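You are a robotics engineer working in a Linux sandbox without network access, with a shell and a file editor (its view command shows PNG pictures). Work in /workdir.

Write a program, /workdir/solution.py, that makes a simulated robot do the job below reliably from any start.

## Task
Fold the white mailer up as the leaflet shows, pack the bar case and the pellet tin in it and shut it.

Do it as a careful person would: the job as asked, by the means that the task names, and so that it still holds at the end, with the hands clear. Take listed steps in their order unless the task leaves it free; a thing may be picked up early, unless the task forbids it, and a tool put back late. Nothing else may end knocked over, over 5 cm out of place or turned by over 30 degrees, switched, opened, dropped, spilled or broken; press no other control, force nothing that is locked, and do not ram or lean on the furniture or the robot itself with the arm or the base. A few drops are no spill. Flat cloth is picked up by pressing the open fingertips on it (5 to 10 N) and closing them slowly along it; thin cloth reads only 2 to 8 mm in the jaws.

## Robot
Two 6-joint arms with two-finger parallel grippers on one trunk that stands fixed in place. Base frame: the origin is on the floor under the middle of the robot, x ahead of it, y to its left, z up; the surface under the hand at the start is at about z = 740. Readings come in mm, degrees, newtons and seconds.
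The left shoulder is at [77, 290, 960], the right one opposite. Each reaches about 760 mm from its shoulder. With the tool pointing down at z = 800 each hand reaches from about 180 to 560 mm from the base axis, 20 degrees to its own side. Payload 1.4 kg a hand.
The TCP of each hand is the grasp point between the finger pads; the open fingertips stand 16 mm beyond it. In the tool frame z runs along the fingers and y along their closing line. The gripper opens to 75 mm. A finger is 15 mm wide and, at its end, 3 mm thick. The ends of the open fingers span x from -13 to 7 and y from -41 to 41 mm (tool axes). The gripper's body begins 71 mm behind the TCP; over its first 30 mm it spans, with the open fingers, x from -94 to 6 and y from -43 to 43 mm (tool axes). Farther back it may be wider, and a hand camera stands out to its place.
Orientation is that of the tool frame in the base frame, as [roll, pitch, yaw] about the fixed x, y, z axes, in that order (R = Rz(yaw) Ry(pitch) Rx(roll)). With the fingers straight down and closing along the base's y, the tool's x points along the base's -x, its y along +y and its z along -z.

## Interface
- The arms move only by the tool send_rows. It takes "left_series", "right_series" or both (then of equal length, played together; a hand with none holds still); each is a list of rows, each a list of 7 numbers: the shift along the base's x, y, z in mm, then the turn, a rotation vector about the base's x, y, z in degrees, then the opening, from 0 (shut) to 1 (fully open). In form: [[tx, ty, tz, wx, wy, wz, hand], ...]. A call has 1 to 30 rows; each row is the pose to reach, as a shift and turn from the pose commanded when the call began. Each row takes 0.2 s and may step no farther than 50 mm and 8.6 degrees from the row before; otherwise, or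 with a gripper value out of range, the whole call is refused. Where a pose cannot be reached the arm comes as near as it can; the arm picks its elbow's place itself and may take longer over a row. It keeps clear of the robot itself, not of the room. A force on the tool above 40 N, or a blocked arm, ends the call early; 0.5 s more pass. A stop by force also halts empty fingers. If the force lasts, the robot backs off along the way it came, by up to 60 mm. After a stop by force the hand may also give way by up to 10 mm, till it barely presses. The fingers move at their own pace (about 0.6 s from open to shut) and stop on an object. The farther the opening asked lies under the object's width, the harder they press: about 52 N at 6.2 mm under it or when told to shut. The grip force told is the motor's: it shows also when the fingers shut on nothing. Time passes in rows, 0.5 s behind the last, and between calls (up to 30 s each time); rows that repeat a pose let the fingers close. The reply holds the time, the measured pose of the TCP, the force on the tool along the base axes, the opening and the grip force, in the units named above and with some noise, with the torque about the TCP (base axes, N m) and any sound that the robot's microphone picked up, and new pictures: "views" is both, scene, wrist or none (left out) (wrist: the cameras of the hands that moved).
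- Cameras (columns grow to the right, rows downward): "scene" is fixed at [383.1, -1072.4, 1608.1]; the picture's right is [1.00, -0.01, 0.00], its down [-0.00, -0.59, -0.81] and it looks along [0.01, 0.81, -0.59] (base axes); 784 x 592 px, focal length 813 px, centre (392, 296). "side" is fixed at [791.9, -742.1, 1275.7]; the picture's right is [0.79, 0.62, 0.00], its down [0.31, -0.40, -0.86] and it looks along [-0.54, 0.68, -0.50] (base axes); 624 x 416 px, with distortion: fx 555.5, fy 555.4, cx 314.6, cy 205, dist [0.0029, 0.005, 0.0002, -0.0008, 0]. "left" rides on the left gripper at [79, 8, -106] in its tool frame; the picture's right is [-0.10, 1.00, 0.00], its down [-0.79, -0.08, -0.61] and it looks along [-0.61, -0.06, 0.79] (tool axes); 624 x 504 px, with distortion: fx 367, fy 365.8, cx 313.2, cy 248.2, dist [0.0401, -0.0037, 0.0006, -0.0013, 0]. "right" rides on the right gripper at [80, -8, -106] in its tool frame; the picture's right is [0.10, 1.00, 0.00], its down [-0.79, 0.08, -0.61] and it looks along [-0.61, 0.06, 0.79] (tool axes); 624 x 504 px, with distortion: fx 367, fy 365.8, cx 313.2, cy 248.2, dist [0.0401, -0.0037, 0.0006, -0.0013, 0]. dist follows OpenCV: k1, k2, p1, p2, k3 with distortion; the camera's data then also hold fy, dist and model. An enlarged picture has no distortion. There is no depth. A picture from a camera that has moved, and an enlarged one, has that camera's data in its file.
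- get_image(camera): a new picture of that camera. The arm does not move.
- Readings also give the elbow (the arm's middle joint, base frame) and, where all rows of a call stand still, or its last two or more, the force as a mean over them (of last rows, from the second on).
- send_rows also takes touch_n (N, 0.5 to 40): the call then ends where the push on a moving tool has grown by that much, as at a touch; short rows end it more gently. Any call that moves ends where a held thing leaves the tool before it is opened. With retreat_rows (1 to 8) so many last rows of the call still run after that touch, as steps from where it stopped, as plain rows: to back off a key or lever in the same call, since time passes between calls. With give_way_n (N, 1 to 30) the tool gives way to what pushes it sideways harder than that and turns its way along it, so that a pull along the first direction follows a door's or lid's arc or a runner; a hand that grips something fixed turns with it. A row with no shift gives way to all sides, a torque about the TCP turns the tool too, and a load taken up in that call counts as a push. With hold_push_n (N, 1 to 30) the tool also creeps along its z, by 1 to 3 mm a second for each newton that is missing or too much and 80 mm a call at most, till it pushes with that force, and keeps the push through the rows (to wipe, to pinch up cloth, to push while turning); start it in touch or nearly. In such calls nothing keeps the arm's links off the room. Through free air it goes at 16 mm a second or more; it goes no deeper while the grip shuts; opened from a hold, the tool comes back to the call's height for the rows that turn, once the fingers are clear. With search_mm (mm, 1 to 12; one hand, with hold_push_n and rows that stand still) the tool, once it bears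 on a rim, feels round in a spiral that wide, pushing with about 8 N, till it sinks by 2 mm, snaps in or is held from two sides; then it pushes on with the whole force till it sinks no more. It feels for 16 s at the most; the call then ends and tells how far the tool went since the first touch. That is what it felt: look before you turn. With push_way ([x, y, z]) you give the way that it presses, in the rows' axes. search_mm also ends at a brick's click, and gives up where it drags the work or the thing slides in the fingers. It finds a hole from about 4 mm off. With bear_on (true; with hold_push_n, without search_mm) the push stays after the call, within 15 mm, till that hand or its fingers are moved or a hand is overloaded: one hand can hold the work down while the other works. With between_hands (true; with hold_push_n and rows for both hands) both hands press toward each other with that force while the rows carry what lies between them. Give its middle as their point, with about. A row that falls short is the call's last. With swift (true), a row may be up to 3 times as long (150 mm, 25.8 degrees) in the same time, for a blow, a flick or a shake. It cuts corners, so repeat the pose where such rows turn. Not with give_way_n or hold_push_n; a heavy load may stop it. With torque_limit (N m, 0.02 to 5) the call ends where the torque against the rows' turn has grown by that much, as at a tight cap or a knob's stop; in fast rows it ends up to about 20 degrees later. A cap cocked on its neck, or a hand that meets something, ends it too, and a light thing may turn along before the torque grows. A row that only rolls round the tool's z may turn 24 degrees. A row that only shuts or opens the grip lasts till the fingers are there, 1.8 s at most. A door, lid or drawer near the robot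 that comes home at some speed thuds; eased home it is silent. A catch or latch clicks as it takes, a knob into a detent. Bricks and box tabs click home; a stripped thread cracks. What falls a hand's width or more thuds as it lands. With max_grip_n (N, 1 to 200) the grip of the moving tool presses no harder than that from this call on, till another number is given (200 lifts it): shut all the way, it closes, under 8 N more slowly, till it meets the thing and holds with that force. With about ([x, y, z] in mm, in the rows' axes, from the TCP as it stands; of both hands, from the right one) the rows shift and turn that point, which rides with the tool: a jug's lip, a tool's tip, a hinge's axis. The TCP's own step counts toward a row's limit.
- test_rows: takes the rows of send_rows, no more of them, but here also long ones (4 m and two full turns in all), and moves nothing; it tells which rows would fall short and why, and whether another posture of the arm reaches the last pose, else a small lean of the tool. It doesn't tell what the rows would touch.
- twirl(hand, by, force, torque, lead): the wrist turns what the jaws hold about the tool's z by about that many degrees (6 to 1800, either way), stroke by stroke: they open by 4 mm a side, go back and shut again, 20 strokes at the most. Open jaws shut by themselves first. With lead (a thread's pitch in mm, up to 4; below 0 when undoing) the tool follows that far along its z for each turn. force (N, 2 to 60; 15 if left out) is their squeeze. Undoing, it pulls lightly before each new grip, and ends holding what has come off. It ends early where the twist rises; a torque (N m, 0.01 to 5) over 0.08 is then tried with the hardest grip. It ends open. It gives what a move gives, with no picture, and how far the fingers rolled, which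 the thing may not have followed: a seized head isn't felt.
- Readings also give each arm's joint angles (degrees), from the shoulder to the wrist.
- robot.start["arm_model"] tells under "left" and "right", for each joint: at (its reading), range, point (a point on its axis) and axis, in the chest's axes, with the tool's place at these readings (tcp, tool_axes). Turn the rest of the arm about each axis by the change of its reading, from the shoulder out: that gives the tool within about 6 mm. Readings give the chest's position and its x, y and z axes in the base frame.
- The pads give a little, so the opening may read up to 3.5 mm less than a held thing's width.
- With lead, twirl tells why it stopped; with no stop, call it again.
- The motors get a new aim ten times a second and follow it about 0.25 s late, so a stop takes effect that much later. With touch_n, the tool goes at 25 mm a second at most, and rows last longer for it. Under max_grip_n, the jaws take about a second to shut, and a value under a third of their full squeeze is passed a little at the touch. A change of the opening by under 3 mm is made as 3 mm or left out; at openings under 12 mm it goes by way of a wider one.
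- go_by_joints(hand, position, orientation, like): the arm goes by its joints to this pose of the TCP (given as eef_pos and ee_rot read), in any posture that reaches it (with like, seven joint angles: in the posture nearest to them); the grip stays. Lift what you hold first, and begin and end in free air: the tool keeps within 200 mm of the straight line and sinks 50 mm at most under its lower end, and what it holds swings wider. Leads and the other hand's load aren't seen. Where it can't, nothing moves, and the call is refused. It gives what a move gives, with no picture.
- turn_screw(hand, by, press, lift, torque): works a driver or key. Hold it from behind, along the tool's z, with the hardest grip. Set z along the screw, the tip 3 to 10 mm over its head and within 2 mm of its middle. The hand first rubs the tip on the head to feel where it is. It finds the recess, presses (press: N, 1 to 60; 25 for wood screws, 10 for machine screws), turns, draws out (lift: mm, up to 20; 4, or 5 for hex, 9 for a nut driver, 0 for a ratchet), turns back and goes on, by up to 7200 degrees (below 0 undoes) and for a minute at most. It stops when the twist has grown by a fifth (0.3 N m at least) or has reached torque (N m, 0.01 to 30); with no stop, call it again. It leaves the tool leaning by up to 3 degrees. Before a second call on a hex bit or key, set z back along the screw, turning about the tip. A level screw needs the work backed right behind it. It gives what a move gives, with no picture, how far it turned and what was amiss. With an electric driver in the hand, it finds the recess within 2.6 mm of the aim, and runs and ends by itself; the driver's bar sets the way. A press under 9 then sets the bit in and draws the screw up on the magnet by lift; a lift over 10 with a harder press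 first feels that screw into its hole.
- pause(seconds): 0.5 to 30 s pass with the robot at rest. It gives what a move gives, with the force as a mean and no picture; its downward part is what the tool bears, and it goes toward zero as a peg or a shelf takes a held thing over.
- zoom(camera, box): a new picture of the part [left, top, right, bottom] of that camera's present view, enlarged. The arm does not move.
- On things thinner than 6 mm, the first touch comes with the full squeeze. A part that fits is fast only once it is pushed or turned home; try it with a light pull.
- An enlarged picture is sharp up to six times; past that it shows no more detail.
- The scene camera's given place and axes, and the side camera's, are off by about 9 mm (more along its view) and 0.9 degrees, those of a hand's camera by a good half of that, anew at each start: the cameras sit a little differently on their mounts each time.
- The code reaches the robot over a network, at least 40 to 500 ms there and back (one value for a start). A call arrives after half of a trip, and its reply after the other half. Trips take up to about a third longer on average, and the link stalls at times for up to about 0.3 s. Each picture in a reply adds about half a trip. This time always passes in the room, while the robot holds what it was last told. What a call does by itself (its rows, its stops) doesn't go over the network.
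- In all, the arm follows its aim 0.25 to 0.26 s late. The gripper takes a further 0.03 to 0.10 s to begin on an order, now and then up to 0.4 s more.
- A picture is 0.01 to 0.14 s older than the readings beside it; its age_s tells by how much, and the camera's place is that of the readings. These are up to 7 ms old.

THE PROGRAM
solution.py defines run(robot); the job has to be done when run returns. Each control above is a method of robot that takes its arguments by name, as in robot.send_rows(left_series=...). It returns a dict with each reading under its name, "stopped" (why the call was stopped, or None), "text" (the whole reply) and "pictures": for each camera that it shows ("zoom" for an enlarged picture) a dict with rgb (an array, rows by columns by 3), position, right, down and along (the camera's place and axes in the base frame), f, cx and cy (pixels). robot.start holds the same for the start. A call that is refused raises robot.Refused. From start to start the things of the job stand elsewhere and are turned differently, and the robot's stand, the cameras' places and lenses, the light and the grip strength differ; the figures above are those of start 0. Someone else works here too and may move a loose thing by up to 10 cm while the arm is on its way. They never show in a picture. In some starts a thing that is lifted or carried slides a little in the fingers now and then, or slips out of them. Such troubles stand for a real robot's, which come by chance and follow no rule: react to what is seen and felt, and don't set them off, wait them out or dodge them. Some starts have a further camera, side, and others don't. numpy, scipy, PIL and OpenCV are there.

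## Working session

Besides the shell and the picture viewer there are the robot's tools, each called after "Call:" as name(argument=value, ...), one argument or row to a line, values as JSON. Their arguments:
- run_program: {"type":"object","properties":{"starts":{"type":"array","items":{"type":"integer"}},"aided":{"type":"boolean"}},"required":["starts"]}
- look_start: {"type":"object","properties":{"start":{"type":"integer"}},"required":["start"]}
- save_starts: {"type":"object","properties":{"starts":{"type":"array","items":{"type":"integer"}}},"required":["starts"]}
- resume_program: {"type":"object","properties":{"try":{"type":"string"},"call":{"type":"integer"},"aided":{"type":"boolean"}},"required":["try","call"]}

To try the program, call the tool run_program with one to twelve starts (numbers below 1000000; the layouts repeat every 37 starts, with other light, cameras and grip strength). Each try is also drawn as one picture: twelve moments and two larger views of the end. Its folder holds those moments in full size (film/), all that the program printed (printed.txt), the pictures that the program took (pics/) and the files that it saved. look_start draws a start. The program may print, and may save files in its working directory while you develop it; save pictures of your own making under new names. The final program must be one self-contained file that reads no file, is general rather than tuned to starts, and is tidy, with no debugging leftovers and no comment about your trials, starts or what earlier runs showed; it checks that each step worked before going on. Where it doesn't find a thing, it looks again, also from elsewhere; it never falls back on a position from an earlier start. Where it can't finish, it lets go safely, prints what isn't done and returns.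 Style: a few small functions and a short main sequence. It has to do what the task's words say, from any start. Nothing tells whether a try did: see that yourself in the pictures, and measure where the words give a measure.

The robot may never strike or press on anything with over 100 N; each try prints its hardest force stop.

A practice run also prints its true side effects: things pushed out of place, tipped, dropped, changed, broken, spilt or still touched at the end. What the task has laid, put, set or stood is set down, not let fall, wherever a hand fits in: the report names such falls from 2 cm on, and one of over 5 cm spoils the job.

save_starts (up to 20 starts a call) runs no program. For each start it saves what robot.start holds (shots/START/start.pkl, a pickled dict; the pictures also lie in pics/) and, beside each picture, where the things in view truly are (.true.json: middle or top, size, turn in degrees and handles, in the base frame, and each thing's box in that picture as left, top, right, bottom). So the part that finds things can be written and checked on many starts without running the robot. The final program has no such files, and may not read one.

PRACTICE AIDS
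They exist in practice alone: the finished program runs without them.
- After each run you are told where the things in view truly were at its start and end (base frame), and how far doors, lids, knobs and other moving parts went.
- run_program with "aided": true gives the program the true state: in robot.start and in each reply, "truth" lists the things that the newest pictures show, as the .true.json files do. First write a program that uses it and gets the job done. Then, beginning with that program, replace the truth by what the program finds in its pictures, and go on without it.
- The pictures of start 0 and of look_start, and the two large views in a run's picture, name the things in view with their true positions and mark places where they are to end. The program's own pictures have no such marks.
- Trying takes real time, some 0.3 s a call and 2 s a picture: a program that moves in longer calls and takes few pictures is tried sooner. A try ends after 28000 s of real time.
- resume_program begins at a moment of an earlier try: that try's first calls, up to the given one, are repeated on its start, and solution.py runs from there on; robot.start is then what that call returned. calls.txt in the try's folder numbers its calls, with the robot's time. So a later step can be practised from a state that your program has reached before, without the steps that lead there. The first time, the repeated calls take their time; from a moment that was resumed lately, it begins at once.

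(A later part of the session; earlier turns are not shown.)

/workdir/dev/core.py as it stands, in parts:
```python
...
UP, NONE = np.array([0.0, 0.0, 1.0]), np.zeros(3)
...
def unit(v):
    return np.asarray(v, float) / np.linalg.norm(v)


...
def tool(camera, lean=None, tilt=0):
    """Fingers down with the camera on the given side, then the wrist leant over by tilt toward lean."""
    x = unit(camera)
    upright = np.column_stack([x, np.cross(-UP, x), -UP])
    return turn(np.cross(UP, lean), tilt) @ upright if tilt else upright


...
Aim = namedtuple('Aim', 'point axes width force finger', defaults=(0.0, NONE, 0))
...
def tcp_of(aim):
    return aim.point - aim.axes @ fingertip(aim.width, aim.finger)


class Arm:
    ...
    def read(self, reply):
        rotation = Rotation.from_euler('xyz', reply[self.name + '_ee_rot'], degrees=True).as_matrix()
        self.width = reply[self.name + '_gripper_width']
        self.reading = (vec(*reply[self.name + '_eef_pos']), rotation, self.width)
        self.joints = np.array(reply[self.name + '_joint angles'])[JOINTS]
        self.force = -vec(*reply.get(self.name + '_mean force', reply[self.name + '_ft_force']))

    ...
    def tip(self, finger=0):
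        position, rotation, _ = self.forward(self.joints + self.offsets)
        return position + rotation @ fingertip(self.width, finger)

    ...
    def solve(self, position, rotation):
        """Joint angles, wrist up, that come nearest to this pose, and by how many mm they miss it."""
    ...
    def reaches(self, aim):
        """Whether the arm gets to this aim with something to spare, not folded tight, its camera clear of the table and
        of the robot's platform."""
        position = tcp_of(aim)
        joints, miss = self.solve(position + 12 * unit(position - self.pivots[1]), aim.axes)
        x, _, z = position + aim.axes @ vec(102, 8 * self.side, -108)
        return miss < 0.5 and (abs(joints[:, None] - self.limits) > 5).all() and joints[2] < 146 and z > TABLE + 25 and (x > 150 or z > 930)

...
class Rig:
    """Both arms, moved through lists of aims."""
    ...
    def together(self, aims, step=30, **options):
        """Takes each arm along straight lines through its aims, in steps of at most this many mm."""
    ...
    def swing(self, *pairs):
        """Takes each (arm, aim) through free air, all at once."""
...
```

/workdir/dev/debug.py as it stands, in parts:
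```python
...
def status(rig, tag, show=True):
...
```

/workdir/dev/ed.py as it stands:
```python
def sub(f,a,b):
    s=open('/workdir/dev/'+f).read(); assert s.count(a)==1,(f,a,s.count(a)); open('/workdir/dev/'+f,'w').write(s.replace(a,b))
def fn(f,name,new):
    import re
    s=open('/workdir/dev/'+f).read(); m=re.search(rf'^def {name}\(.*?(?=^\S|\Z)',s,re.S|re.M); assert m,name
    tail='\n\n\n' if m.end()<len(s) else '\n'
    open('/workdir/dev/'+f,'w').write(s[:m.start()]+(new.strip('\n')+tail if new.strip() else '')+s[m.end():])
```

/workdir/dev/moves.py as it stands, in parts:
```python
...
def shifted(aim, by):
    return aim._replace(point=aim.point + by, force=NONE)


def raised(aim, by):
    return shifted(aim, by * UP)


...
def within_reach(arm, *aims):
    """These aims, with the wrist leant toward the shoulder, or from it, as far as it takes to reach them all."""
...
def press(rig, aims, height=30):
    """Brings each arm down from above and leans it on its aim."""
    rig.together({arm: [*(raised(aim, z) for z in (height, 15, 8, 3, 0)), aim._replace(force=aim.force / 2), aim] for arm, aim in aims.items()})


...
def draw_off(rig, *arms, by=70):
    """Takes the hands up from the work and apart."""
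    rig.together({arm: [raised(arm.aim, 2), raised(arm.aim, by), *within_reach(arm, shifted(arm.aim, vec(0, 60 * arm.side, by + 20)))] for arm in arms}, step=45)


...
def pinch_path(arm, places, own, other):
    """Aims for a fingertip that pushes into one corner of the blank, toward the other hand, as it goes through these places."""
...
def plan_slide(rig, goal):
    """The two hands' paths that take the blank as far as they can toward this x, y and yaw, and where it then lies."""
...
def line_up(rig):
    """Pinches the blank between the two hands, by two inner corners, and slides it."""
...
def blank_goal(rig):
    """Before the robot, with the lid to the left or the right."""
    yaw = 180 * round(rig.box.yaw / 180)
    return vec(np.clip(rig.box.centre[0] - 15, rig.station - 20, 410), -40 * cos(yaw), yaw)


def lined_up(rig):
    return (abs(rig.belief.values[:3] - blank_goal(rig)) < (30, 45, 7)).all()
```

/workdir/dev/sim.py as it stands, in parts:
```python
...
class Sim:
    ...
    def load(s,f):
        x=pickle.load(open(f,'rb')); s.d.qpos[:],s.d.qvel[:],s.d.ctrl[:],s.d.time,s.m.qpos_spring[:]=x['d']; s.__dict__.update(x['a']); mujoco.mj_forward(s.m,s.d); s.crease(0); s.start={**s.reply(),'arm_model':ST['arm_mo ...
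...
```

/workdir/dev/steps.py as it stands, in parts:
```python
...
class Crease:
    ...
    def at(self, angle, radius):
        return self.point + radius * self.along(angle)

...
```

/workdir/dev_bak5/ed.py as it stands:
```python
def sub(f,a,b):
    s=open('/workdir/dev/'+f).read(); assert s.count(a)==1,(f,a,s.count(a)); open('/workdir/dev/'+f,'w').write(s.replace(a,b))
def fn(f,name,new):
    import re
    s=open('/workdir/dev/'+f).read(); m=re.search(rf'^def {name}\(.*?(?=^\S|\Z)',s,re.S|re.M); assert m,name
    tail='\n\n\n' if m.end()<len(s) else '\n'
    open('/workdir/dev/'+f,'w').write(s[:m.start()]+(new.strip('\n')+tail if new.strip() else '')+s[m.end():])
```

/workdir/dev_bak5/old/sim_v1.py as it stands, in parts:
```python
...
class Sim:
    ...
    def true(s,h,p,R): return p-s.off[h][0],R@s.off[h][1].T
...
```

View /tmp/a.png

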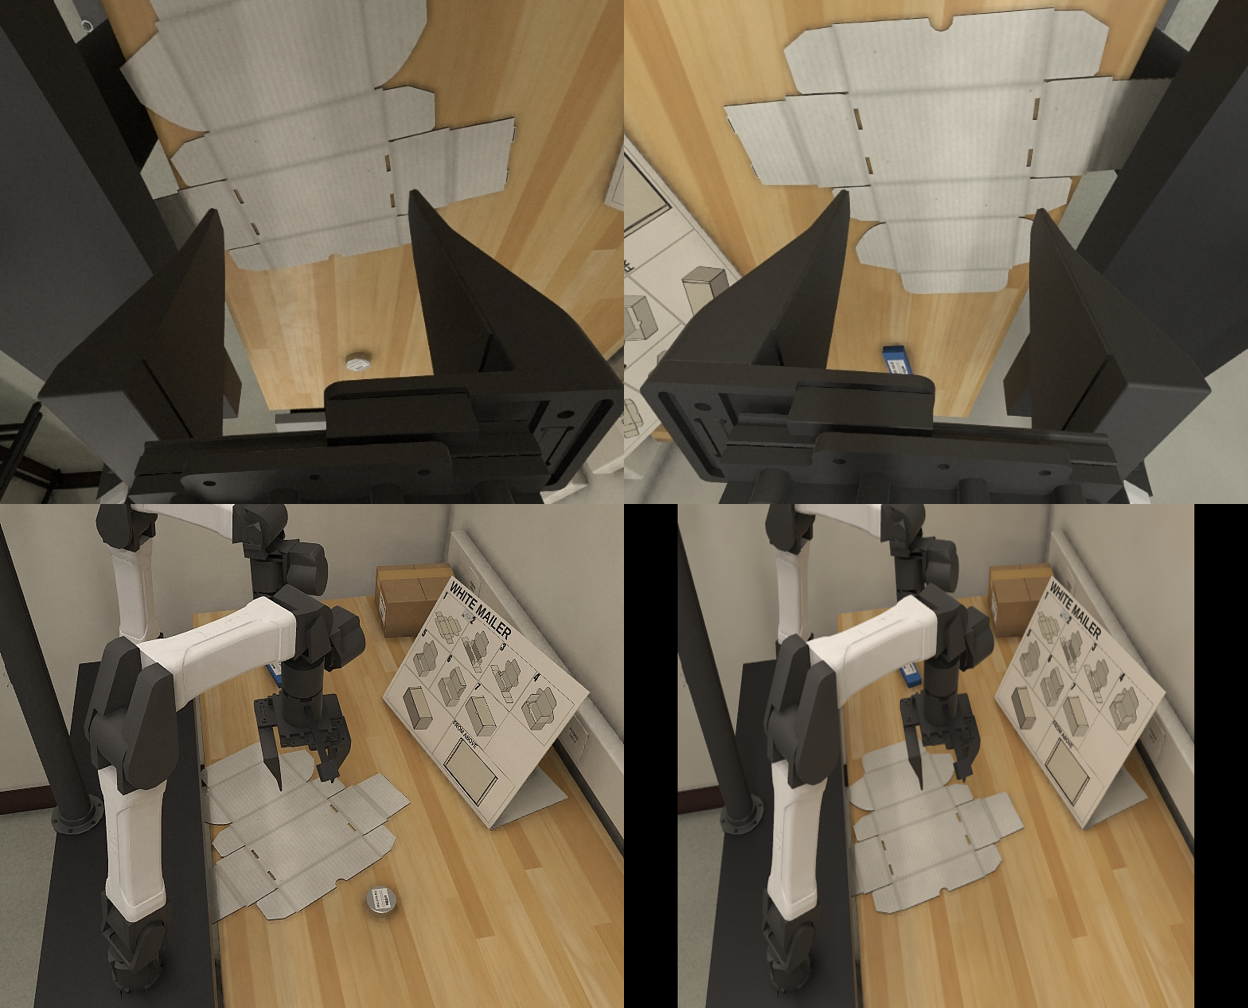

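```bash
cd /workdir/dev; export OMP_NUM_THREADS=1; cat > pl.py <<'E'
import pickle,json,glob,sys
exec(''.join(open(f).read() for f in('core.py','model.py','see.py','moves.py','steps.py','job.py')))
class Rb:
    start=pickle.load(open('/workdir/shots/24/start.pkl','rb'))
    def test_rows(s,**k): return dict(text='')
rig=Rig(Rb())
for s in range(37):
    T=json.load(open(glob.glob(f'/workdir/shots/{s}/pics/*scene*.true.json')[0])); T=T if isinstance(T,list) else T.get('things',T); d={t['name']:t for t in T}
    m=d['white mailer']; rig.belief.values[:3]=*m['centre'][:2],m['yaw']%360; rig.station=410 if s in(8,30) else 360
    out=f"{s}: {rig.belief.values[:3].round()}"
    for _ in range(3):
        if lined_up(rig): break
        try: paths,end=plan_slide(rig,blank_goal(rig))
        except Failed as e: out+=' NONE'; break
        b=rig.box; c=[tuple(int(v) for v in ((p[0].point-b.centre)@b.axes)[:2].round()) for p in paths.values()]
        rig.belief.values[:3]=end; e=rig.box
        mv=[tuple(int(v) for v in ((e.at(*k)-b.at(*k))@b.axes)[:2].round()) for k in c]
        across=unit(paths[rig.left][0].point-paths[rig.right][0].point)
        miss=[round(arm.solve(tcp_of(a),a.axes)[1]) for arm,p in paths.items() for a in[shifted(p[0],21*arm.side*across+50*UP)]]
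        out+=f" -> {end.round()} {c} mv {mv} {miss if any(miss) else ''}"
    print(out)
E
python3 pl.py; for f in ../runs/03[0-4]*/status.txt; do echo $f $(awk '/do\(rig,2\)/{p=1;next} /do\(rig,3\)/{p=0} p' $f | grep -c "^seen") $(grep -m1 -o "box [-0-9,]*" $f); done 2>/dev/null | grep -v " 0 *$" | tail -40
```

```text
0: [317. -29. 316.] -> [340. -40. 360.] [(-86, 215), (147, -56)] mv [(-101, -112), (22, 126)] 
1: [ 446. -101.  324.] -> [410. -40. 360.] [(89, 213), (2, -101)] mv [(-207, 40), (-6, 49)] 
2: [392. -37. 259.] -> [377.  40. 180.] [(-147, -56), (86, 215)] mv [(-9, 160), (69, -288)] 
3: [483. -65.   2.] -> [410. -40.   0.] [(89, 213), (2, -101)] mv [(-65, 24), (-76, 28)] 
4: [ 445. -132.  242.] -> [410.  40. 180.] [(-147, -56), (86, 215)] mv [(-107, 48), (9, -302)] 
5: [ 391. -150.  188.] -> [376.  40. 180.] [(-2, -101), (-89, 213)] mv [(-26, -189), (19, -180)] 
6: [381. -90. 208.] -> [366.  40. 180.] [(-2, -101), (-89, 213)] mv [(-95, -109), (63, -105)] [0, 1]
7: [409. 101. 224.] -> [394.  40. 180.] [(-147, -56), (86, 215)] mv [(56, 151), (178, -87)] 
8: [ 457. -141.  238.] -> [410.  40. 180.] [(-147, -56), (86, 215)] mv [(-107, 15), (13, -310)] 
9: [399.  31. 263.] -> [384.  40. 180.] [(-147, -56), (86, 215)] mv [(66, 179), (131, -290)] 
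10: [ 324. -133.  340.] -> [340. -40. 360.] [(89, 213), (2, -101)] mv [(-95, 110), (18, 100)] 
11: [395.  51. 340.] -> [380. -40. 360.] [(89, 213), (2, -101)] mv [(-61, -73), (51, -84)] 
12: [ 402. -111.  220.] -> [387.  40. 180.] [(-2, -101), (-89, 213)] mv [(-150, -100), (72, -118)] [0, 3]
13: [324.  10. 263.] -> [340.  40. 180.] [(-147, -56), (86, 215)] mv [(42, 207), (106, -262)] 
14: [428.  92. 311.] -> [410. -40. 360.] [(-86, 215), (147, -56)] mv [(-45, -239), (80, 30)] 
15: [428.  60. 211.] -> [410.  40. 180.] [(-2, -101), (-89, 213)] mv [(-26, 23), (148, 23)] 
16: [393.  46. 257.] -> [378.  40. 180.] [(-147, -56), (86, 215)] mv [(69, 173), (152, -264)] 
17: [378.  28. 258.] -> [363.  40. 180.] [(-147, -56), (86, 215)] mv [(53, 171), (134, -272)] 
18: [421.  50. 269.] -> [406.  40. 180.] [(-147, -56), (86, 215)] mv [(99, 187), (141, -312)] 
19: [430.  81. 264.] -> [410.  40. 180.] [(-147, -56), (86, 215)] mv [(119, 181), (180, -294)] 
20: [466.  47. 158.] -> [410.  40. 180.] [(-2, -101), (-89, 213)] mv [(87, 34), (-24, -21)] 
21: [433.   8. 160.] -> [410.  40. 180.] [(-2, -101), (-89, 213)] mv [(67, -17), (-35, -65)] 
22: [ 350. -121.  298.] -> [340. -40. 360.] [(-86, 215), (147, -56)] mv [(-220, -161), (-105, 189)] 
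23: [411. -41. 301.] -> [396. -40. 360.] [(-86, 215), (147, -56)] mv [(-151, -190), (-32, 141)] 
24: [345. -67. 270.] -> [340. -40. 360.] [(-86, 215), (147, -56)] mv [(-156, -306), (-118, 198)] 
25: [407.  -8. 277.] -> [392. -40. 360.] [(-86, 215), (147, -56)] mv [(-108, -293), (-44, 176)] 
26: [379.  64. 261.] -> [364.  40. 180.] [(-147, -56), (86, 215)] mv [(95, 181), (166, -277)] 
27: [425. -40. 284.] -> [410. -40. 360.] [(-86, 215), (147, -56)] mv [(-147, -261), (-61, 171)] 
28: [326. 132. 301.] -> [340. -40. 360.] [(-86, 215), (147, -56)] mv [(12, -255), (131, 77)] 
29: [295. -10. 273.] -> [340. -40. 360.] [(-86, 215), (147, -56)] mv [(-101, -246), (-51, 243)] 
30: [458.  61. 241.] -> [410.  40. 180.] [(-147, -56), (86, 215)] mv [(68, 126), (185, -218)] 
31: [ 340. -176.  355.] -> [340. -40. 360.] [(89, 213), (2, -101)] mv [(-31, 142), (-3, 136)] 
32: [377. -52.  52.] -> [362. -40.   0.] [(89, 213), (2, -101)] mv [(134, -133), (-80, 56)] 
33: [386.  22. 144.] -> [371.  40. 180.] [(-2, -101), (-89, 213)] mv [(82, 12), (-85, -99)] 
34: [403.   5. 254.] -> [388.  40. 180.] [(-147, -56), (86, 215)] mv [(23, 158), (115, -262)] 
35: [405.   5. 168.] -> [390.  40. 180.] [(-2, -101), (-89, 213)] mv [(43, -29), (-20, -54)] 
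36: [343. -28.  25.] -> [340. -40.   0.] [(89, 213), (2, -101)] mv [(74, -67), (-51, -1)] 
../runs/030_start0/status.txt 1 box 315,-25,316
../runs/030_start14/status.txt 1 box 436,84,309
../runs/030_start25/status.txt 1 box 401,-6,277
../runs/030_start3/status.txt 1 box 485,-77,-0
../runs/030_start32/status.txt 2 box 369,-38,54
../runs/030_start8/status.txt 1 box 469,-142,239
../runs/031_start11/status.txt 1 box 389,50,339
../runs/031_start14/status.txt 1 box 436,84,309
../runs/031_start20/status.txt 1 box 475,43,158
../runs/031_start25/status.txt 1 box 401,-6,277
../runs/031_start27/status.txt 1 box 419,-50,283
../runs/031_start30/status.txt 1 box 454,64,242
../runs/031_start32/status.txt 1 box 369,-38,54
../runs/031_start35/status.txt 1 box 399,-5,167
../runs/031_start5/status.txt 1 box 388,-147,189
../runs/031_start8/status.txt 3 box 469,-142,239
../runs/032_start17/status.txt 1 box 373,28,258
../runs/032_start2/status.txt 1 box 393,-40,259
../runs/032_start22/status.txt 0 box 358,-127,298
../runs/032_start33/status.txt 2 box 380,11,141
../runs/032_start42/status.txt 1 box 388,-148,189
../runs/032_start45/status.txt 1 box 469,-141,239
../runs/032_start51/status.txt 1 box 436,84,309
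../runs/032_start57/status.txt 1 box 475,47,158
../runs/032_start64/status.txt 1 box 418,-50,283
../runs/032_start9/status.txt 1 box 403,32,262
../runs/034_start12/status.txt 1 box 397,-115,219
../runs/034_start17/status.txt 1 box 373,28,258
../runs/034_start2/status.txt 1 box 393,-42,259
../runs/034_start22/status.txt 1 box 357,-127,298
../runs/034_start25/status.txt 1 box 402,-7,277
../runs/034_start33/status.txt 2 box 380,11,141
../runs/034_start36/status.txt 4 box 336,-37,23
../runs/034_start42/status.txt 1 box 388,-148,189
../runs/034_start6/status.txt 4 box 374,-107,205
../runs/034_start7/status.txt 1 box 396,103,224
```

```bash
cd /workdir/dev; for f in ../runs/03[124]*/status.txt; do echo $(basename $(dirname $f)); awk '/do\(rig,2\)/{p=1;next} /do\(rig,3\)/{p=0} p' $f | grep "^pinched\|^carried\|^seen" | sed 's/ | R -*[0-9]*,-*[0-9]*,25[0-9].*//' | cut -c1-130 ; done 2>/dev/null | grep -v "^034_start36" | head -90
```

```text
031_start11
pinched: | L 94,226,3 e 5,13,3 F -4,-4,-4 | R -4,-120,-1 e -6,-19,-1 F 1,3,-3
carried: box 374,-40,360 | at370,-21,-7 | L 108,223,3 e 19,9,3 F -2,-2,-0 | R -2,-102,-1 e -4,-0,-1 F -2,-0,-2
seen: box 355,-28,354 | at362,-27,-5
031_start14
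pinched: | L -92,223,3 e -6,8,3 F 2,-1,-3 | R 153,-66,-1 e 6,-10,-1 F -1,4,-2
carried: box 410,-40,360 | at404,-28,0 | L -85,220,-0 e 0,5,-0 F -0,-0,-2 | R 148,-57,2 e 2,-1,2 F -0,0,-1
seen: box 409,-36,358 | at403,-28,0
031_start20
pinched: | L 3,-117,1 e 5,-15,1 F -2,4,-4 | R -92,226,0 e -3,12,0 F 1,-4,-3
carried: box 410,40,180 | at408,34,175 | L -12,-107,1 e -10,-6,1 F 1,2,-4 | R -78,232,2 e 11,19,2 F -3,-2,-1
seen: box 410,36,178 | at401,39,178 | L 4,-112,257 e 0,-0,2 F 0,1,0
031_start25
pinched: | L -95,228,4 e -9,13,4 F 2,0,-4 | R 158,-71,-0 e 11,-15,-0 F -2,1,-4
carried: box 386,-40,360 | at385,-41,-3 | L -89,218,0 e -3,3,0 F 2,-1,0 | R 150,-61,3 e 3,-5,3 F -3,-0,-3
seen: box 378,-40,357 | at384,-42,-3
031_start27
pinched: | L -98,226,5 e -12,11,5 F 3,-2,-4 | R 156,-70,-0 e 9,-14,-0 F -2,4,-4
carried: box 404,-40,360 | at412,-30,-3 | L -78,219,0 e 8,4,0 F -2,-2,-3 | R 150,-68,3 e 3,-12,3 F 2,3,-2
seen: box 405,-39,356 | at410,-30,-2
031_start30
pinched: | L -155,-68,0 e -8,-12,0 F 2,4,-3 | R 97,227,4 e 11,12,4 F -1,-4,-4
carried: box 410,40,180 | at416,37,-177 | L -151,-64,5 e -4,-8,5 F 1,-0,-1 | R 80,219,0 e -5,4,0 F 0,-2,-0
seen: box 412,38,183 | at415,36,-177 | L -3,-109,254 e 2,0,-1 F 1,-0,-0
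031_start32
pinched: at375,-50,52 | L 94,232,3 e 5,18,3 F -2,-3,-4 | R 6,-104,4 e 4,-3,4 F -1,2,-2
carried: box 353,-40,0 | at353,-53,3 | L 88,215,3 e -1,2,3 F -1,-0,0 | R 2,-106,2 e -0,-4,2 F -0,1,-0
seen: box 344,-41,5 | at352,-54,3
031_start35
pinched: | L 3,-112,1 e 5,-11,1 F -2,4,-4 | R -92,224,2 e -3,10,2 F -2,-3,-3
carried: box 384,40,180 | at388,47,179 | L -5,-104,0 e -3,-3,0 F -1,-0,0 | R -89,222,2 e 0,9,2 F 0,-0,-2
seen: box 383,37,179 | at388,48,180 | L 3,-110,255 e 1,1,-0 F -0,0,2
031_start5
pinched: | L 3,-118,-1 e 5,-17,-1 F -3,5,-2 | R -96,221,2 e -8,8,2 F 0,-2,-2
carried: box 373,40,180 | at376,24,177 | L -4,-99,-1 e -1,2,-1 F -0,-0,-1 | R -97,225,3 e -8,12,3 F -1,-1,-1
seen: box 370,34,178 | at373,31,177 | L 1,-110,256 e -0,4,1 F -1,-0,0
031_start8
seen: | L -88,-97,258 e 1,3,3 F -1,-0,-0
seen: | L -89,-99,256 e -0,1,1 F 0,-0,0
pinched: | L -152,-66,-1 e -5,-10,-1 F 1,4,-0 | R 101,219,3 e 15,4,3 F -4,1,-2
carried: box 410,40,180 | at397,38,-178 | L -148,-58,1 e -1,-2,1 F -2,1,-0 | R 86,218,2 e 1,4,2 F -1,-1,1
seen: box 409,38,182 | ROW-1 | L -7,-108,259 e -2,2,4 F 1,-1,-0
032_start17
pinched: | L -157,-72,1 e -10,-16,1 F 2,3,-4 | R 94,227,5 e 8,13,5 F -1,-4,-4
carried: box 358,40,180 | at356,45,-173 | L -146,-76,3 e 0,-20,3 F 1,2,-3 | R 72,221,1 e -14,6,1 F 2,-3,-5
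seen: box 350,41,184 | at355,42,-176 | L -14,-106,254 e 1,-0,-1 F 1,-0,-1
032_start2
pinched: | L -158,-73,0 e -11,-17,0 F 3,4,-2 | R 92,228,5 e 7,13,5 F -2,2,-2
carried: box 378,40,180 | at366,45,-173 | L -142,-74,3 e 5,-18,3 F 2,2,-3 | R 75,223,1 e -11,8,1 F 0,-0,-0
seen: box 366,44,184 | at364,47,-175 | L -18,-100,254 e 1,2,-1 F 0,0,-0
032_start22
032_start33
pinched: | L 1,-111,1 e 3,-10,1 F -1,3,-3 | R -90,228,-1 e -1,14,-1 F 1,-2,-4
carried: box 364,40,180 | at361,46,174 | L -8,-104,0 e -6,-2,0 F -0,1,0 | R -86,221,-1 e 3,7,-1 F -2,-1,-1
seen: box 354,38,172 | at359,47,174 | L 6,-109,256 e 0,2,1 F 0,-1,-1
pinched: | L 5,-113,-0 e 7,-12,-0 F -3,4,-3 | R -89,220,-1 e -0,6,-1 F 1,-2,-2
carried: box 340,40,180 | at348,43,-180 | L -2,-110,-0 e 0,-8,-0 F 0,2,0 | R -85,227,-0 e 4,14,-0 F -0,-1,0
seen: box 339,38,179 | at344,47,-178 | L 1,-109,256 e 1,0,1 F 0,-1,0
032_start42
pinched: | L 4,-117,-1 e 6,-16,-1 F -1,5,-3 | R -94,222,1 e -5,9,1 F 0,-3,-3
carried: box 373,40,180 | at379,31,179 | L -1,-103,-2 e 1,-1,-2 F 1,1,-0 | R -96,224,2 e -7,10,2 F 0,-2,-1
seen: box 372,35,180 | at376,33,179 | L -1,-111,254 e -0,2,-1 F 1,-0,1
032_start45
pinched: | L -157,-72,1 e -10,-16,1 F 1,6,-3 | R 102,217,3 e 17,2,3 F -4,-1,-4
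carried: box 410,40,180 | at398,37,-178 | L -149,-59,2 e -2,-3,2 F -0,1,-2 | R 88,219,-1 e 2,4,-1 F -0,-1,0
seen: box 409,39,182 | at397,37,-178 ROW-1 | L -5,-107,252 e 1,2,-3 F 1,-0,-0
032_start51
pinched: | L -92,223,2 e -6,8,2 F 3,1,-2 | R 154,-68,-0 e 7,-12,-0 F -3,-1,-2
carried: box 410,-40,360 | at403,-28,0 | L -86,222,-0 e 0,7,-0 F 2,-2,-2 | R 147,-59,1 e 0,-3,1 F 1,2,-2
seen: box 409,-36,358 | at403,-29,0
032_start57
pinched: at464,42,158 | L -1,-102,2 e 2,-1,2 F -1,0,-0 | R -92,226,1 e -3,12,1 F 0,-3,-2
carried: box 410,40,180 | at407,37,176 | L -13,-104,1 e -11,-2,1 F 2,1,-1 | R -85,225,2 e 4,12,2 F 1,-0,-3
seen: box 413,35,177 | at403,36,177 | L 9,-112,254 e 1,-0,-1 F 0,0,0
032_start64
pinched: | L -100,223,5 e -15,8,5 F 2,-3,-4 | R 157,-70,2 e 10,-14,2 F -3,4,-4
carried: box 403,-40,360 | at413,-29,-2 | L -81,218,0 e 5,3,0 F 1,0,-0 | R 152,-65,5 e 6,-9,5 F 2,2,-3
seen: box 407,-39,356 |
032_start9
pinched: | L -158,-71,0 e -11,-15,0 F 4,4,-5 | R 94,227,4 e 9,12,4 F -2,-3,-3
carried: box 388,40,180 | at374,45,-174 | L -145,-75,3 e 2,-19,3 F -2,3,-5 | R 80,217,1 e -6,2,1 F -0,0,-1
seen: box 378,43,184 | at374,43,-175 | L -17,-102,255 e 1,2,-0 F -0,-0,-0
034_start12
pinched: | L 1,-122,-0 e 3,-21,-0 F -2,4,-5 | R -93,224,2 e -4,11,2 F 2,-3,-2
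carried: box 382,40,180 | at384,42,-179 | L 1,-107,0 e 3,-6,0 F 0,-0,0 | R -94,219,1 e -5,6,1 F -0,-1,-3
seen: box 379,39,180 | at382,42,-180 | L -3,-107,255 e -0,2,-0 F 1,1,0
034_start17
pinched: | L -157,-72,1 e -11,-17,1 F 4,3,-4 | R 95,226,4 e 9,12,4 F -1,-3,-3
carried: box 358,40,180 | at354,47,-173 | L -146,-76,3 e 1,-20,3 F -0,2,-4 | R 77,217,1 e -8,3,1 F -1,-1,-2
seen: box 350,44,184 | at354,44,-175 | L -14,-103,255 e 1,-0,-0 F 0,-1,-0
```

```bash
cd /workdir/dev; export OMP_NUM_THREADS=1; python3 - <<'E'
from ed import *
fn('moves.py','pinch_path','''def pinch_path(arm, places, own, other):
    """Aims for a fingertip that starts beside one corner of the blank and pushes into it, toward the other hand, as the
    blank goes through these places."""
    stages = [(places[0], places[0], -13, 0), *((before, box, 8, 2.5) for before, box in zip(places[:1] + places, places))]
    for side in 1, -1:
        path = []
        for before, box, depth, pinch in stages:
            inward, way = unit(box.at(*other) - box.at(*own)), box.at(*own) - before.at(*own)
            force = 1.5 * way / (np.linalg.norm(way) + 2) + pinch * inward - 2 * UP
            path += within_reach(arm, Aim(box.at(*own) + depth * inward, tool(side * arm.side * np.cross(inward, UP)), 0, force))
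            if inward[1] * arm.side > -0.55 or not arm.reaches(path[-1]):
                break
        else:
            return path
''')
fn('moves.py','line_up','''def line_up(rig):
    """Pinches the blank between the two hands, by two inner corners, and slides it. The fingertips drag on the table,
    so at the end they are pushed on by as much as they lag."""
    paths, end = plan_slide(rig, blank_goal(rig))
    rig.swing(*[(arm, raised(path[0], 50)) for arm, path in paths.items()])
    press(rig, {arm: path[0] for arm, path in paths.items()})
    rig.together({arm: path[1:2] for arm, path in paths.items()}, step=12)
    status(rig, 'pinched')
    rig.together({arm: path[2:] for arm, path in paths.items()}, step=20)
    rig.belief.values[:3] = end
    status(rig, 'carried')
    sideways = unit(np.cross(rig.left.aim.point - rig.right.aim.point, UP))
    for _ in range(2):
        lags = {arm: np.clip((arm.aim.point - arm.tip()) @ sideways, -20, 20) for arm in rig.arms}
        rig.together({arm: [arm.aim._replace(force=arm.aim.force + 0.18 * lag * sideways)] for arm, lag in lags.items()})
        status(rig, 'caught up')
    rig.together({arm: [shifted(arm.aim, 10 * unit(arm.aim.point - other.aim.point))] for arm, other in zip(rig.arms, rig.arms[::-1])})
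    draw_off(rig, *rig.arms)
''')
E
sed -i 's/c=\[tuple(int(v) for v in ((p\[0\]/c=[tuple(int(v) for v in ((p[1]/; s/shifted(p\[0\],21\*arm.side\*across+50\*UP)/raised(p[0],50)/' pl.py; python3 pl.py | cut -c1-100; grep -n "friction" sim.py | head
```

```text
0: [317. -29. 316.] -> [340. -40. 360.] [(-86, 215), (147, -56)] mv [(-101, -112), (22, 126)] 
1: [ 446. -101.  324.] -> [410. -40. 360.] [(89, 213), (2, -101)] mv [(-207, 40), (-6, 49)] 
2: [392. -37. 259.] -> [377.  40. 180.] [(-147, -56), (86, 215)] mv [(-9, 160), (69, -288)] 
3: [483. -65.   2.] -> [410. -40.   0.] [(89, 213), (2, -101)] mv [(-65, 24), (-76, 28)] 
4: [ 445. -132.  242.] -> [410.  40. 180.] [(-147, -56), (86, 215)] mv [(-107, 48), (9, -302)] 
5: [ 391. -150.  188.] -> [376.  40. 180.] [(-2, -101), (-89, 213)] mv [(-26, -189), (19, -180)] 
6: [381. -90. 208.] -> [366.  40. 180.] [(-2, -101), (-89, 213)] mv [(-95, -109), (63, -105)] 
7: [409. 101. 224.] -> [394.  40. 180.] [(-147, -56), (86, 215)] mv [(56, 151), (178, -87)] 
8: [ 457. -141.  238.] -> [410.  40. 180.] [(-147, -56), (86, 215)] mv [(-107, 15), (13, -310)] 
9: [399.  31. 263.] -> [384.  40. 180.] [(-147, -56), (86, 215)] mv [(66, 179), (131, -290)] 
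10: [ 324. -133.  340.] -> [340. -40. 360.] [(89, 213), (2, -101)] mv [(-95, 110), (18, 100)] 
11: [395.  51. 340.] -> [380. -40. 360.] [(89, 213), (2, -101)] mv [(-61, -73), (51, -84)] 
12: [ 402. -111.  220.] -> [387.  40. 180.] [(-2, -101), (-89, 213)] mv [(-150, -100), (72, -118)] 
13: [324.  10. 263.] -> [340.  40. 180.] [(-147, -56), (86, 215)] mv [(42, 207), (106, -262)] 
14: [428.  92. 311.] -> [410. -40. 360.] [(-86, 215), (147, -56)] mv [(-45, -239), (80, 30)] 
15: [428.  60. 211.] -> [410.  40. 180.] [(-2, -101), (-89, 213)] mv [(-26, 23), (148, 23)] 
16: [393.  46. 257.] -> [378.  40. 180.] [(-147, -56), (86, 215)] mv [(69, 173), (152, -264)] 
17: [378.  28. 258.] -> [363.  40. 180.] [(-147, -56), (86, 215)] mv [(53, 171), (134, -272)] 
18: [421.  50. 269.] -> [406.  40. 180.] [(-147, -56), (86, 215)] mv [(99, 187), (141, -312)] 
19: [430.  81. 264.] -> [410.  40. 180.] [(-147, -56), (86, 215)] mv [(119, 181), (180, -294)] 
20: [466.  47. 158.] -> [410.  40. 180.] [(-2, -101), (-89, 213)] mv [(87, 34), (-24, -21)] 
21: [433.   8. 160.] -> [410.  40. 180.] [(-2, -101), (-89, 213)] mv [(67, -17), (-35, -65)] 
22: [ 350. -121.  298.] -> [340. -40. 360.] [(-86, 215), (147, -56)] mv [(-220, -161), (-105, 189)] 
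23: [411. -41. 301.] -> [396. -40. 360.] [(-86, 215), (147, -56)] mv [(-151, -190), (-32, 141)] 
24: [345. -67. 270.] -> [340. -40. 360.] [(-86, 215), (147, -56)] mv [(-156, -306), (-118, 198)] 
25: [407.  -8. 277.] -> [392. -40. 360.] [(-86, 215), (147, -56)] mv [(-108, -293), (-44, 176)] 
26: [379.  64. 261.] -> [364.  40. 180.] [(-147, -56), (86, 215)] mv [(95, 181), (166, -277)] 
27: [425. -40. 284.] -> [410. -40. 360.] [(-86, 215), (147, -56)] mv [(-147, -261), (-61, 171)] 
28: [326. 132. 301.] -> [340. -40. 360.] [(-86, 215), (147, -56)] mv [(12, -255), (131, 77)] 
29: [295. -10. 273.] -> [340. -40. 360.] [(-86, 215), (147, -56)] mv [(-101, -246), (-51, 243)] 
30: [458.  61. 241.] -> [410.  40. 180.] [(-147, -56), (86, 215)] mv [(68, 126), (185, -218)] 
31: [ 340. -176.  355.] -> [340. -40. 360.] [(89, 213), (2, -101)] mv [(-31, 142), (-3, 136)] 
32: [377. -52.  52.] -> [362. -40.   0.] [(89, 213), (2, -101)] mv [(134, -133), (-80, 56)] 
33: [386.  22. 144.] -> [371.  40. 180.] [(-2, -101), (-89, 213)] mv [(82, 12), (-85, -99)] 
34: [403.   5. 254.] -> [388.  40. 180.] [(-147, -56), (86, 215)] mv [(23, 158), (115, -262)] 
35: [405.   5. 168.] -> [390.  40. 180.] [(-2, -101), (-89, 213)] mv [(43, -29), (-20, -54)] 
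36: [343. -28.  25.] -> [340. -40.   0.] [(89, 213), (2, -101)] mv [(74, -67), (-51, -1)] 
34:        if par: s+=f'<joint name="{n}" pos="{S([*piv,0])}" axis="{ax[0]} {ax[1]} 0" range="-120 {143 if n in WALLS else 168 if 'wing' in n else 155}" armature="5e-5" damping="{L*6e-5}" frictionloss="{L*0.8e-4}"/>'
48:            s+=f'<body name="{h}{i}" gravcomp="1"><inertial pos="{S(mass[i][1])}" mass="{mass[i][0]}" diaginertia="{S([mass[i][0]*(6e-3 if i in(1,2) else 6e-4)]*3,1)}"/><joint name="{h}{i}" pos="{S(pts[i])}" axis="{S(axs[i],1)}" armature="{.03 if i<3 else .004}" damping="{5 if i<3 else 1.0}" frictionloss="{[.45,.5,.5,.08,.06,.05][i]}" solreffriction="0.005 1" solimpfriction="0.99 0.999 0.001"/>'+geoms[i]
59:<default><geom solref="0.006 1" solimp="0.97 0.99 0.001" friction="1 0.005 0.0001"/>
60:<default class="card"><geom density="3000" priority="1" friction="{mu} 0.001 0.0001" rgba=".95 .95 .95 1" contype="1" conaffinity="7" solimp="0.97 0.99 0.001"/></default>
62:<default class="finger"><geom contype="2" conaffinity="0" priority="2" friction="{muf} 0.002 0.0001" rgba=".35 .35 .4 1" solimp="0.99 0.998 0.001"/></default></default>
64:<geom name="table" type="box" pos="{S([edge+350,0,720])}" size=".35 .8 .02" rgba=".8 .6 .35 1" contype="1" conaffinity="0" friction=".5"/>
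65:<geom name="table2" type="box" pos="{S([edge+350,0,720])}" size=".35 .8 .02" rgba=".8 .6 .35 1" contype="0" conaffinity="2" priority="3" friction="1" solimp="0.99 0.998 0.001" solref="0.004 1"/>
68:<body name="bar case" pos="{S([*case[:2],748.5])}" euler="0 0 {case[2]}"><freejoint/><geom name="bar case" type="box" size=".063 .0215 .0085" mass=".1" rgba=".1 .3 .7 1" contype="1" conaffinity="7" friction=".5"/></body>
69:<body name="pellet tin" pos="{S([*tin[:2],748.5])}"><freejoint/><geom name="pellet tin" type="cylinder" size=".026 .0085" mass=".05" rgba=".6 .6 .65 1" contype="1" conaffinity="7" friction=".5"/></body>
```

```bash
cd /workdir/dev; export OMP_NUM_THREADS=1; for p in 343,-28,25 386,22,144 381,-90,208 378,28,258; do (timeout 280 python3 rt.py $p lu "setattr(rig,'station',360);do(rig,3)" 2>&1 | cut -c1-150 > /tmp/o_$p.txt) & if (( ++n % 2 == 0 )); then wait; fi; done; wait; tail -n 8 /tmp/o_*.txt
```

```text
==> /tmp/o_343,-28,25.txt <==
pinched: box 343,-28,25 | at342,-28,25 | L 91,221,-0 e 2,8,-0 F 1,-8,-4 | R 0,-108,-0 e -2,-7,-0 F 6,5,-3
carried: box 340,-40,0 | at337,-41,1 | L 82,222,-0 e -7,8,-0 F 5,-6,-3 | R 1,-110,0 e -1,-9,0 F -3,2,-2
caught up: at339,-41,-1 | L 93,218,-0 e 4,4,-0 F 4,-6,-3 | R -2,-110,0 e -4,-9,0 F -2,2,-2
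caught up:
seen: box 338,-41,-1 | | R 4,-107,255 e 1,0,0 F 0,1,2

==> /tmp/o_378,28,258.txt <==
caught up: at346,55,-145 | L -139,-42,3 e 8,14,3 F -3,4,-4 | R 78,205,0 e -7,-10,0 F 2,0,1
met 42/678: at345,56,-145 | L 2,-109,257 e 2,-1,2 F 2,-0,-2
seen: box 344,56,215 | | L -68,-65,257 e 1,-1,2 F 1,-1,-2
pinched: at337,60,-144 | L 3,-117,-0 e 5,-16,-0 F -1,8,-6 | R -90,212,1 e -1,-1,1 F 9,-4,-2
carried: box 340,40,180 | at333,40,-179 | L 6,-108,2 e 8,-7,2 F -6,6,-6 | R -88,218,-1 e 1,5,-1 F 7,-1,-1
caught up:
caught up: at336,41,-180 | L 2,-109,3 e 4,-7,3 F -6,4,-6
seen: box 335,42,180 | at336,42,-180 | L -6,-106,255 e -1,-0,0 F -0,1,2

==> /tmp/o_381,-90,208.txt <==
pinched: box 381,-90,208 | at378,-88,-152 | L 0,-113,-0 e 3,-12,-0 F -2,9,-4 | R -92,216,0 e -3,3,0 F -10,-0,-2
carried: box 366,40,180 | at358,38,176 | L -1,-107,0 e 1,-6,0 F 1,0,-2 | R -90,216,-0 e -2,3,-0 F 8,-3,-2
caught up:
caught up:
seen: box 357,39,176 | | L -2,-109,255 e -1,0,0 F -0,1,2

==> /tmp/o_386,22,144.txt <==
pinched: box 386,22,144 | at384,20,144 | L -1,-107,-0 e 2,-6,-0 F -8,3,-3 | R -91,223,-0 e -2,9,-0 F 0,-8,-4
carried: box 371,40,180 | at369,40,179 | L -1,-110,0 e 1,-8,0 F 4,1,-2 | R -83,222,-0 e 6,9,-0 F -6,-7,-3
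caught up: at370,41,-179 | L 2,-110,0 e 4,-9,0 F 3,2,-2 | R -93,218,-0 e -4,5,-0 F -4,-6,-2
caught up:
seen: box 369,41,181 | at369,40,-179 | L -4,-107,255 e -1,0,0 F -0,1,2
```

```bash
cd /workdir/dev; export OMP_NUM_THREADS=1; cat /tmp/o_378*; cd ../dev_bak5;  timeout 280 python3 rt.py 378,28,258 lu "setattr(rig,'station',360);line_up(rig)" 2>&1 | cut -c1-150; grep -n "mu=\|muf=" ../dev/sim.py | cut -c1-250
```

```text
pinched: box 378,28,258 | at377,29,-102 | L -152,-63,0 e -5,-7,0 F 4,7,-4 | R 88,220,2 e 2,5,2 F -10,9,-2
carried: box 363,40,180 | at345,56,-145 | L -135,-47,3 e 11,9,3 F -4,4,-4 | R 82,205,0 e -4,-10,0 F 3,-0,1
caught up: | R 80,205,0 e -6,-10,0 F 2,0,1
caught up: at346,55,-145 | L -139,-42,3 e 8,14,3 F -3,4,-4 | R 78,205,0 e -7,-10,0 F 2,0,1
met 42/678: at345,56,-145 | L 2,-109,257 e 2,-1,2 F 2,-0,-2
seen: box 344,56,215 | | L -68,-65,257 e 1,-1,2 F 1,-1,-2
pinched: at337,60,-144 | L 3,-117,-0 e 5,-16,-0 F -1,8,-6 | R -90,212,1 e -1,-1,1 F 9,-4,-2
carried: box 340,40,180 | at333,40,-179 | L 6,-108,2 e 8,-7,2 F -6,6,-6 | R -88,218,-1 e 1,5,-1 F 7,-1,-1
caught up:
caught up: at336,41,-180 | L 2,-109,3 e 4,-7,3 F -6,4,-6
seen: box 335,42,180 | at336,42,-180 | L -6,-106,255 e -1,-0,0 F -0,1,2
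pinched: box 378,28,258 | at378,28,-102 | L -160,-72,0 e -13,-16,0 F 5,7,-6 | R 93,223,2 e 7,8,2 F 6,-13,-3
carried: box 363,40,180 | at367,39,-179 | L -154,-61,1 e -7,-5,1 F -6,4,-1 | R 87,218,0 e 2,3,0 F 3,-1,-1
75:    def __init__(s,box=(345,-67,-90),case=(400,430,0),tin=(400,-430),mu=.5,muf=.55,edge=150,err=0,seed=0,my=1.25e-3):
```

```bash
cd /workdir/dev; export OMP_NUM_THREADS=1; python3 - <<'E'
from ed import *
sub('moves.py',"stages = [(places[0], places[0], -13, 0), *((before, box, 8, 2.5) for before, box in zip(places[:1] + places, places))]","stages = [(places[0], places[0], -13, 0), (places[0], places[0], 8, 2.5), *((a, b, 8, 1) for a, b in zip(places, places[1:]))]")
sub('moves.py',"pinch * inward - 2 * UP","pinch * inward - 2.5 * UP")
E
rm /tmp/o_*; for p in 343,-28,25 378,28,258 421,50,269 345,-67,270 295,-10,273 377,-52,52; do (timeout 280 python3 rt.py $p lu "setattr(rig,'station',360);line_up(rig)" 2>&1 | cut -c1-150 > /tmp/o_$p.txt) & if (( ++n % 2 == 0 )); then wait; fi; done; wait; tail -n 8 /tmp/o_*.txt
```

```text
==> /tmp/o_295,-10,273.txt <==
pinched: box 295,-10,273 | at290,-13,-88 | L -85,216,0 e 1,1,0 F -3,-11,-3 | R 160,-72,0 e 13,-16,0 F -8,6,-8 ('right platform', (9, 8.0, 'right camer
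carried: box 340,-40,360 | at347,-36,-1 | L -85,221,0 e 1,6,0 F -4,-3,-3 | R 158,-59,0 e 11,-3,0 F 9,8,-2 ('right platform', (16, 11.2, 'right camera'
caught up:
caught up: at341,-42,1 | L -98,212,1 e -12,-3,1 F -1,-2,-2 | R 154,-59,-0 e 7,-3,-0 F 5,5,-2 ('left platform', (20, 17.0, 'left camera', 'platform'))

==> /tmp/o_343,-28,25.txt <==
pinched: box 343,-28,25 | at342,-28,25 | L 90,221,-0 e 2,8,-0 F 1,-7,-4 | R 0,-108,-0 e -2,-7,-0 F 6,5,-4
carried: box 340,-40,0 | at331,-37,6 | L 76,222,0 e -13,8,0 F 7,-5,-4 | R 4,-106,0 e 2,-5,0 F -4,-1,-2
caught up: at333,-37,3 | L 97,214,-0 e 8,1,-0 F 4,-4,-3 | R 1,-107,0 e -1,-5,0 F -3,0,-3
caught up:

==> /tmp/o_345,-67,270.txt <==
pinched: box 345,-67,270 | at340,-70,-91 | L -82,214,3 e 4,-1,3 F -2,-7,-3 | R 160,-72,0 e 13,-17,0 F -7,7,-8
carried: box 340,-40,360 | at345,-37,0 | L -89,219,-0 e -4,4,-0 F -4,-3,-2 | R 157,-57,1 e 10,-1,1 F 9,8,-2
caught up:
caught up: at344,-37,-0 | R 155,-58,1 e 8,-2,1 F 5,5,-3

==> /tmp/o_377,-52,52.txt <==
pinched: box 377,-52,52 | at371,-45,53 | L 94,234,0 e 5,21,0 F -4,-9,-8 | R 4,-102,-0 e 1,-0,-0 F -5,6,-2 ('left platform', (20, 8.2, 'left camera', '
carried: box 362,-40,0 | at336,-36,15 | L 77,216,0 e -11,3,0 F 8,-4,-4 | R 5,-103,0 e 3,-2,0 F -6,0,-2
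caught up: | L 94,210,-0 e 5,-3,-0 F 5,-3,-3
caught up: at332,-33,13 | R -2,-100,-0 e -4,2,-0 F -3,1,-2

==> /tmp/o_378,28,258.txt <==
pinched: box 378,28,258 | at377,29,-102 | L -152,-64,-0 e -6,-8,-0 F 4,6,-5 | R 87,219,2 e 1,4,2 F -10,9,-2
carried: box 363,40,180 | at367,38,-180 | L -155,-59,1 e -8,-3,1 F -5,6,-3 | R 89,218,0 e 3,3,0 F 3,-2,-2
caught up:
caught up:

==> /tmp/o_421,50,269.txt <==
pinched: box 421,50,269 | at421,50,-91 | L -152,-62,-0 e -5,-6,-0 F 4,6,-5 | R 88,219,4 e 2,4,4 F -8,8,-4
carried: box 406,40,180 | at404,41,-178 | L -147,-66,1 e -0,-10,1 F -8,7,-4 | R 88,218,0 e 2,3,0 F 4,-2,-2
caught up: at410,37,180 | L -156,-57,2 e -9,-1,2 F -7,7,-2
caught up:
```

```bash
cd /workdir/dev; sed -i 's/< (30, 45, 7)/< (30, 45, 8)/' moves.py; awk '/do\(rig,13\)/{p=1} /do\(rig,15\)/{p=0} p' ../runs/034_start42/status.txt | cut -c1-260; cat debug.py | head -60
```

```text
== 227 do(rig,13)
gripped: FW88 BW88 lid-14 @p5,-17,9 | L -45,-9,4 e -0,-2,1 F -1,-0,-15 | R 36,90,186 e 1,1,-1 F -0,-0,-0 w2
rolled: at357,8,-89 FW86 TF101 lid-39 @b-3,32,11,0 @p6,-16,10 | R 34,111,153 e -1,0,8 F -1,1,-3 w2
let go: RLW0 TF51 lid-24 @b-3,32,10,0 | R 110,106,157 e -0,-1,0 F 2,-0,1 w40
seen: box 357,11,272 FW87 BW89 lid-25 TF53 RFE89 RBE84 ROW89 RWT74 RIW85 LFE84 LBE84 LOW85 LWT65 LIW83 | FW87
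== 237 do(rig,14)
gripped: @b-3,31,10,0 @p6,-16,9 | R 111,67,116 e -0,-0,-1 F -0,-1,0 w2
rolled: RLW87 lid-11 @p6,-16,10 | R 84,42,122 e -2,-1,1 F -2,1,-0 w2
let go: RLW42 lid-14 @b-4,32,11,0 | R 150,22,162 e -1,-1,-2 F 1,-1,1 w45
  ~ heard: click, click
pinched: at359,11,-87 FW89 BW91 lid-6 @b-3,30,10,0 @p6,-17,9 | R 54,68,118 e 3,7,0 F -1,-0,-0
let go: at340,2,-98 lid-14 @b-5,31,10,0 @p5,-17,10 | L -48,-10,4 e -3,-3,1 F 0,0,-17 | R 131,39,155 e 0,1,0 F 0,-0,1
astray ['BW', 'FW', 'LLW', 'LOW', 'RBE', 'RLW', 'ROW', 'TF', 'lid'] 24 335: at339,2,-98 @b-4,31,10,0 @p5,-16,10
seen: box 339,5,263 FW89 BW92 lid-14 TF52 RFE89 RBE83 RLW42 ROW86 RWT71 RIW84 LFE84 LBE85 LOW89 LWT64 LIW83 |
gripped: | L -44,-9,4 e 1,-2,1 F -1,-1,-16 | R 103,51,121 e -2,3,1 F 0,-0,-0 w2
rolled: at339,2,-99 RLW87 @b-5,31,10,0 @p6,-17,10 | R 84,39,123 e -3,-1,2 F -3,0,-1 w2
let go: at340,3,-98 BW90 RLW45 @b-4,30,10,0 | R 151,18,163 e 1,-1,-1 F -0,-0,-0 w45
trouble: @p5,-17,10 | R 176,56,117 e 107,22,-5 F 0,0,0 w20
astray ['FW', 'RFE'] 316 321: at337,7,-95 BW88 @b-5,31,10,0 @p6,-18,10
seen: box 336,10,266 FW89 BW90 lid-17 TF52 RFE89 RBE83 RLW44 ROW86 RWT70 RIW84 LFE84 LBE85 LOW86 LWT63 LIW83 |
gripped: at338,8,-95 BW90 RLW44 @p5,-17,10 | L -45,-9,4 e -0,-2,1 F -1,-1,-14 | R 104,49,119 e 0,0,-1 F 0,-0,0 w2
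rolled: RLW89 lid-12 | R 84,39,120 e -3,-3,-1 F -2,0,0 w2
let go: at338,8,-94 RLW47 lid-14 @b-4,32,10,0 | R 151,19,163 e -0,-1,-0 F 0,-1,0 w45
pinched: at340,9,-93 RLW172 lid-11 @b-6,31,10,0 | R 58,64,119 e 7,4,2 F -4,-0,-1 w6
let go: RLW102 lid-16 @p5,-17,9 | R 135,39,158 e 4,2,3 F -0,0,0
seen: box 339,12,268 FW90 BW90 lid-15 TF52 RFE89 RBE84 RLW102 ROW87 RWT68 RIW84 LFE84 LBE85 LOW85 LWT63 LIW83 | @p5,-17,10


# ---------------------------------------------------------------- development only
TRUTH, SEEN, LAST = {}, [None], {}
_note = Rig.note


def say(*words):
    if globals().get('QUIET'):
        print(*words, file=open('status.txt', 'a'))
    else:
        print(*words)


def _take(reply):
    for x in reply.get('truth') or []:
        TRUTH[x['name'].replace('white mailer ', '')] = x


def note(self, reply):
    _take(reply)
    for line in reply['text'].split('\n'):
        if any(word in line for word in ('sound', 'click', 'thud', 'heard')):
            say('  ~', line[:150])
    return _note(self, reply)


Rig.note = note
if 'Sim' in globals():
    _swing = Rig.swing

    def swing(self, *pairs):
        self.robot.free = [arm.name for arm, _ in pairs]
        _swing(self, *pairs)
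        self.robot.free = ()
    Rig.swing = swing
_short = lambda n: ''.join(w[0] for w in n.split()).upper() if ' ' in n else n
_f = lambda v: ','.join(f'{x:.0f}' for x in v)


def status(rig, tag, show=True):
    if not show:
        return
    box = rig.box
    out = [f'{tag}:']
    if not np.array_equal(rig.belief.values[:19].round(), SEEN[0]):
        SEEN[0] = rig.belief.values[:19].round()
        out += [f'box {_f(rig.belief.values[:3])}'] + [f'{_short(k)}{v:.0f}' for k, v in box.folds.items() if abs(v) > 2.5] + ['|']
    if 'white mailer' in TRUTH:
        m = TRUTH['white mailer']
        now = {'at': f"{_f(m['centre'][:2])},{m['yaw']:.0f}", 'tilt': f"{m['tilt']:.0f}", **{_short(k): f"{v['now']:.0f}" for k, v in TRUTH.items() if 'now' in v}}
        R = turn(UP, m['yaw'])
        for k in 'bar case', 'pellet tin':
            if k in TRUTH and np.linalg.norm(d := R.T @ (vec(*TRUTH[k]['centre']) - m['centre'])) < 130:
                now['@' + k[0]] = _f(d) + f",{(TRUTH[k]['yaw'] - m['yaw'] + 90) % 180 - 90:.0f}" * (k == 'bar case') + f" t{TRUTH[k]['tilt']:.0f}" * (TRUTH[k].get('tilt', 0) > 3)
        out += [k + v for k, v in now.items() if v != LAST.get(k, '0') and (k == 'at' or k[0] == '@' or abs(float(v) - float(LAST.get(k, 0))) > 0.5 + ('W' not in k[1:])) and not LAST.update({k: v})]
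    for a in rig.arms:
        tip = box.axes.T @ (a.tip(a.aim.finger) - box.centre)
        if abs(np.r_[tip, a.width] - LAST.get(a.name, 0)).max() > 1.5 and np.linalg.norm(tip) < 290:
            LAST[a.name] = np.r_[tip, a.width]
```

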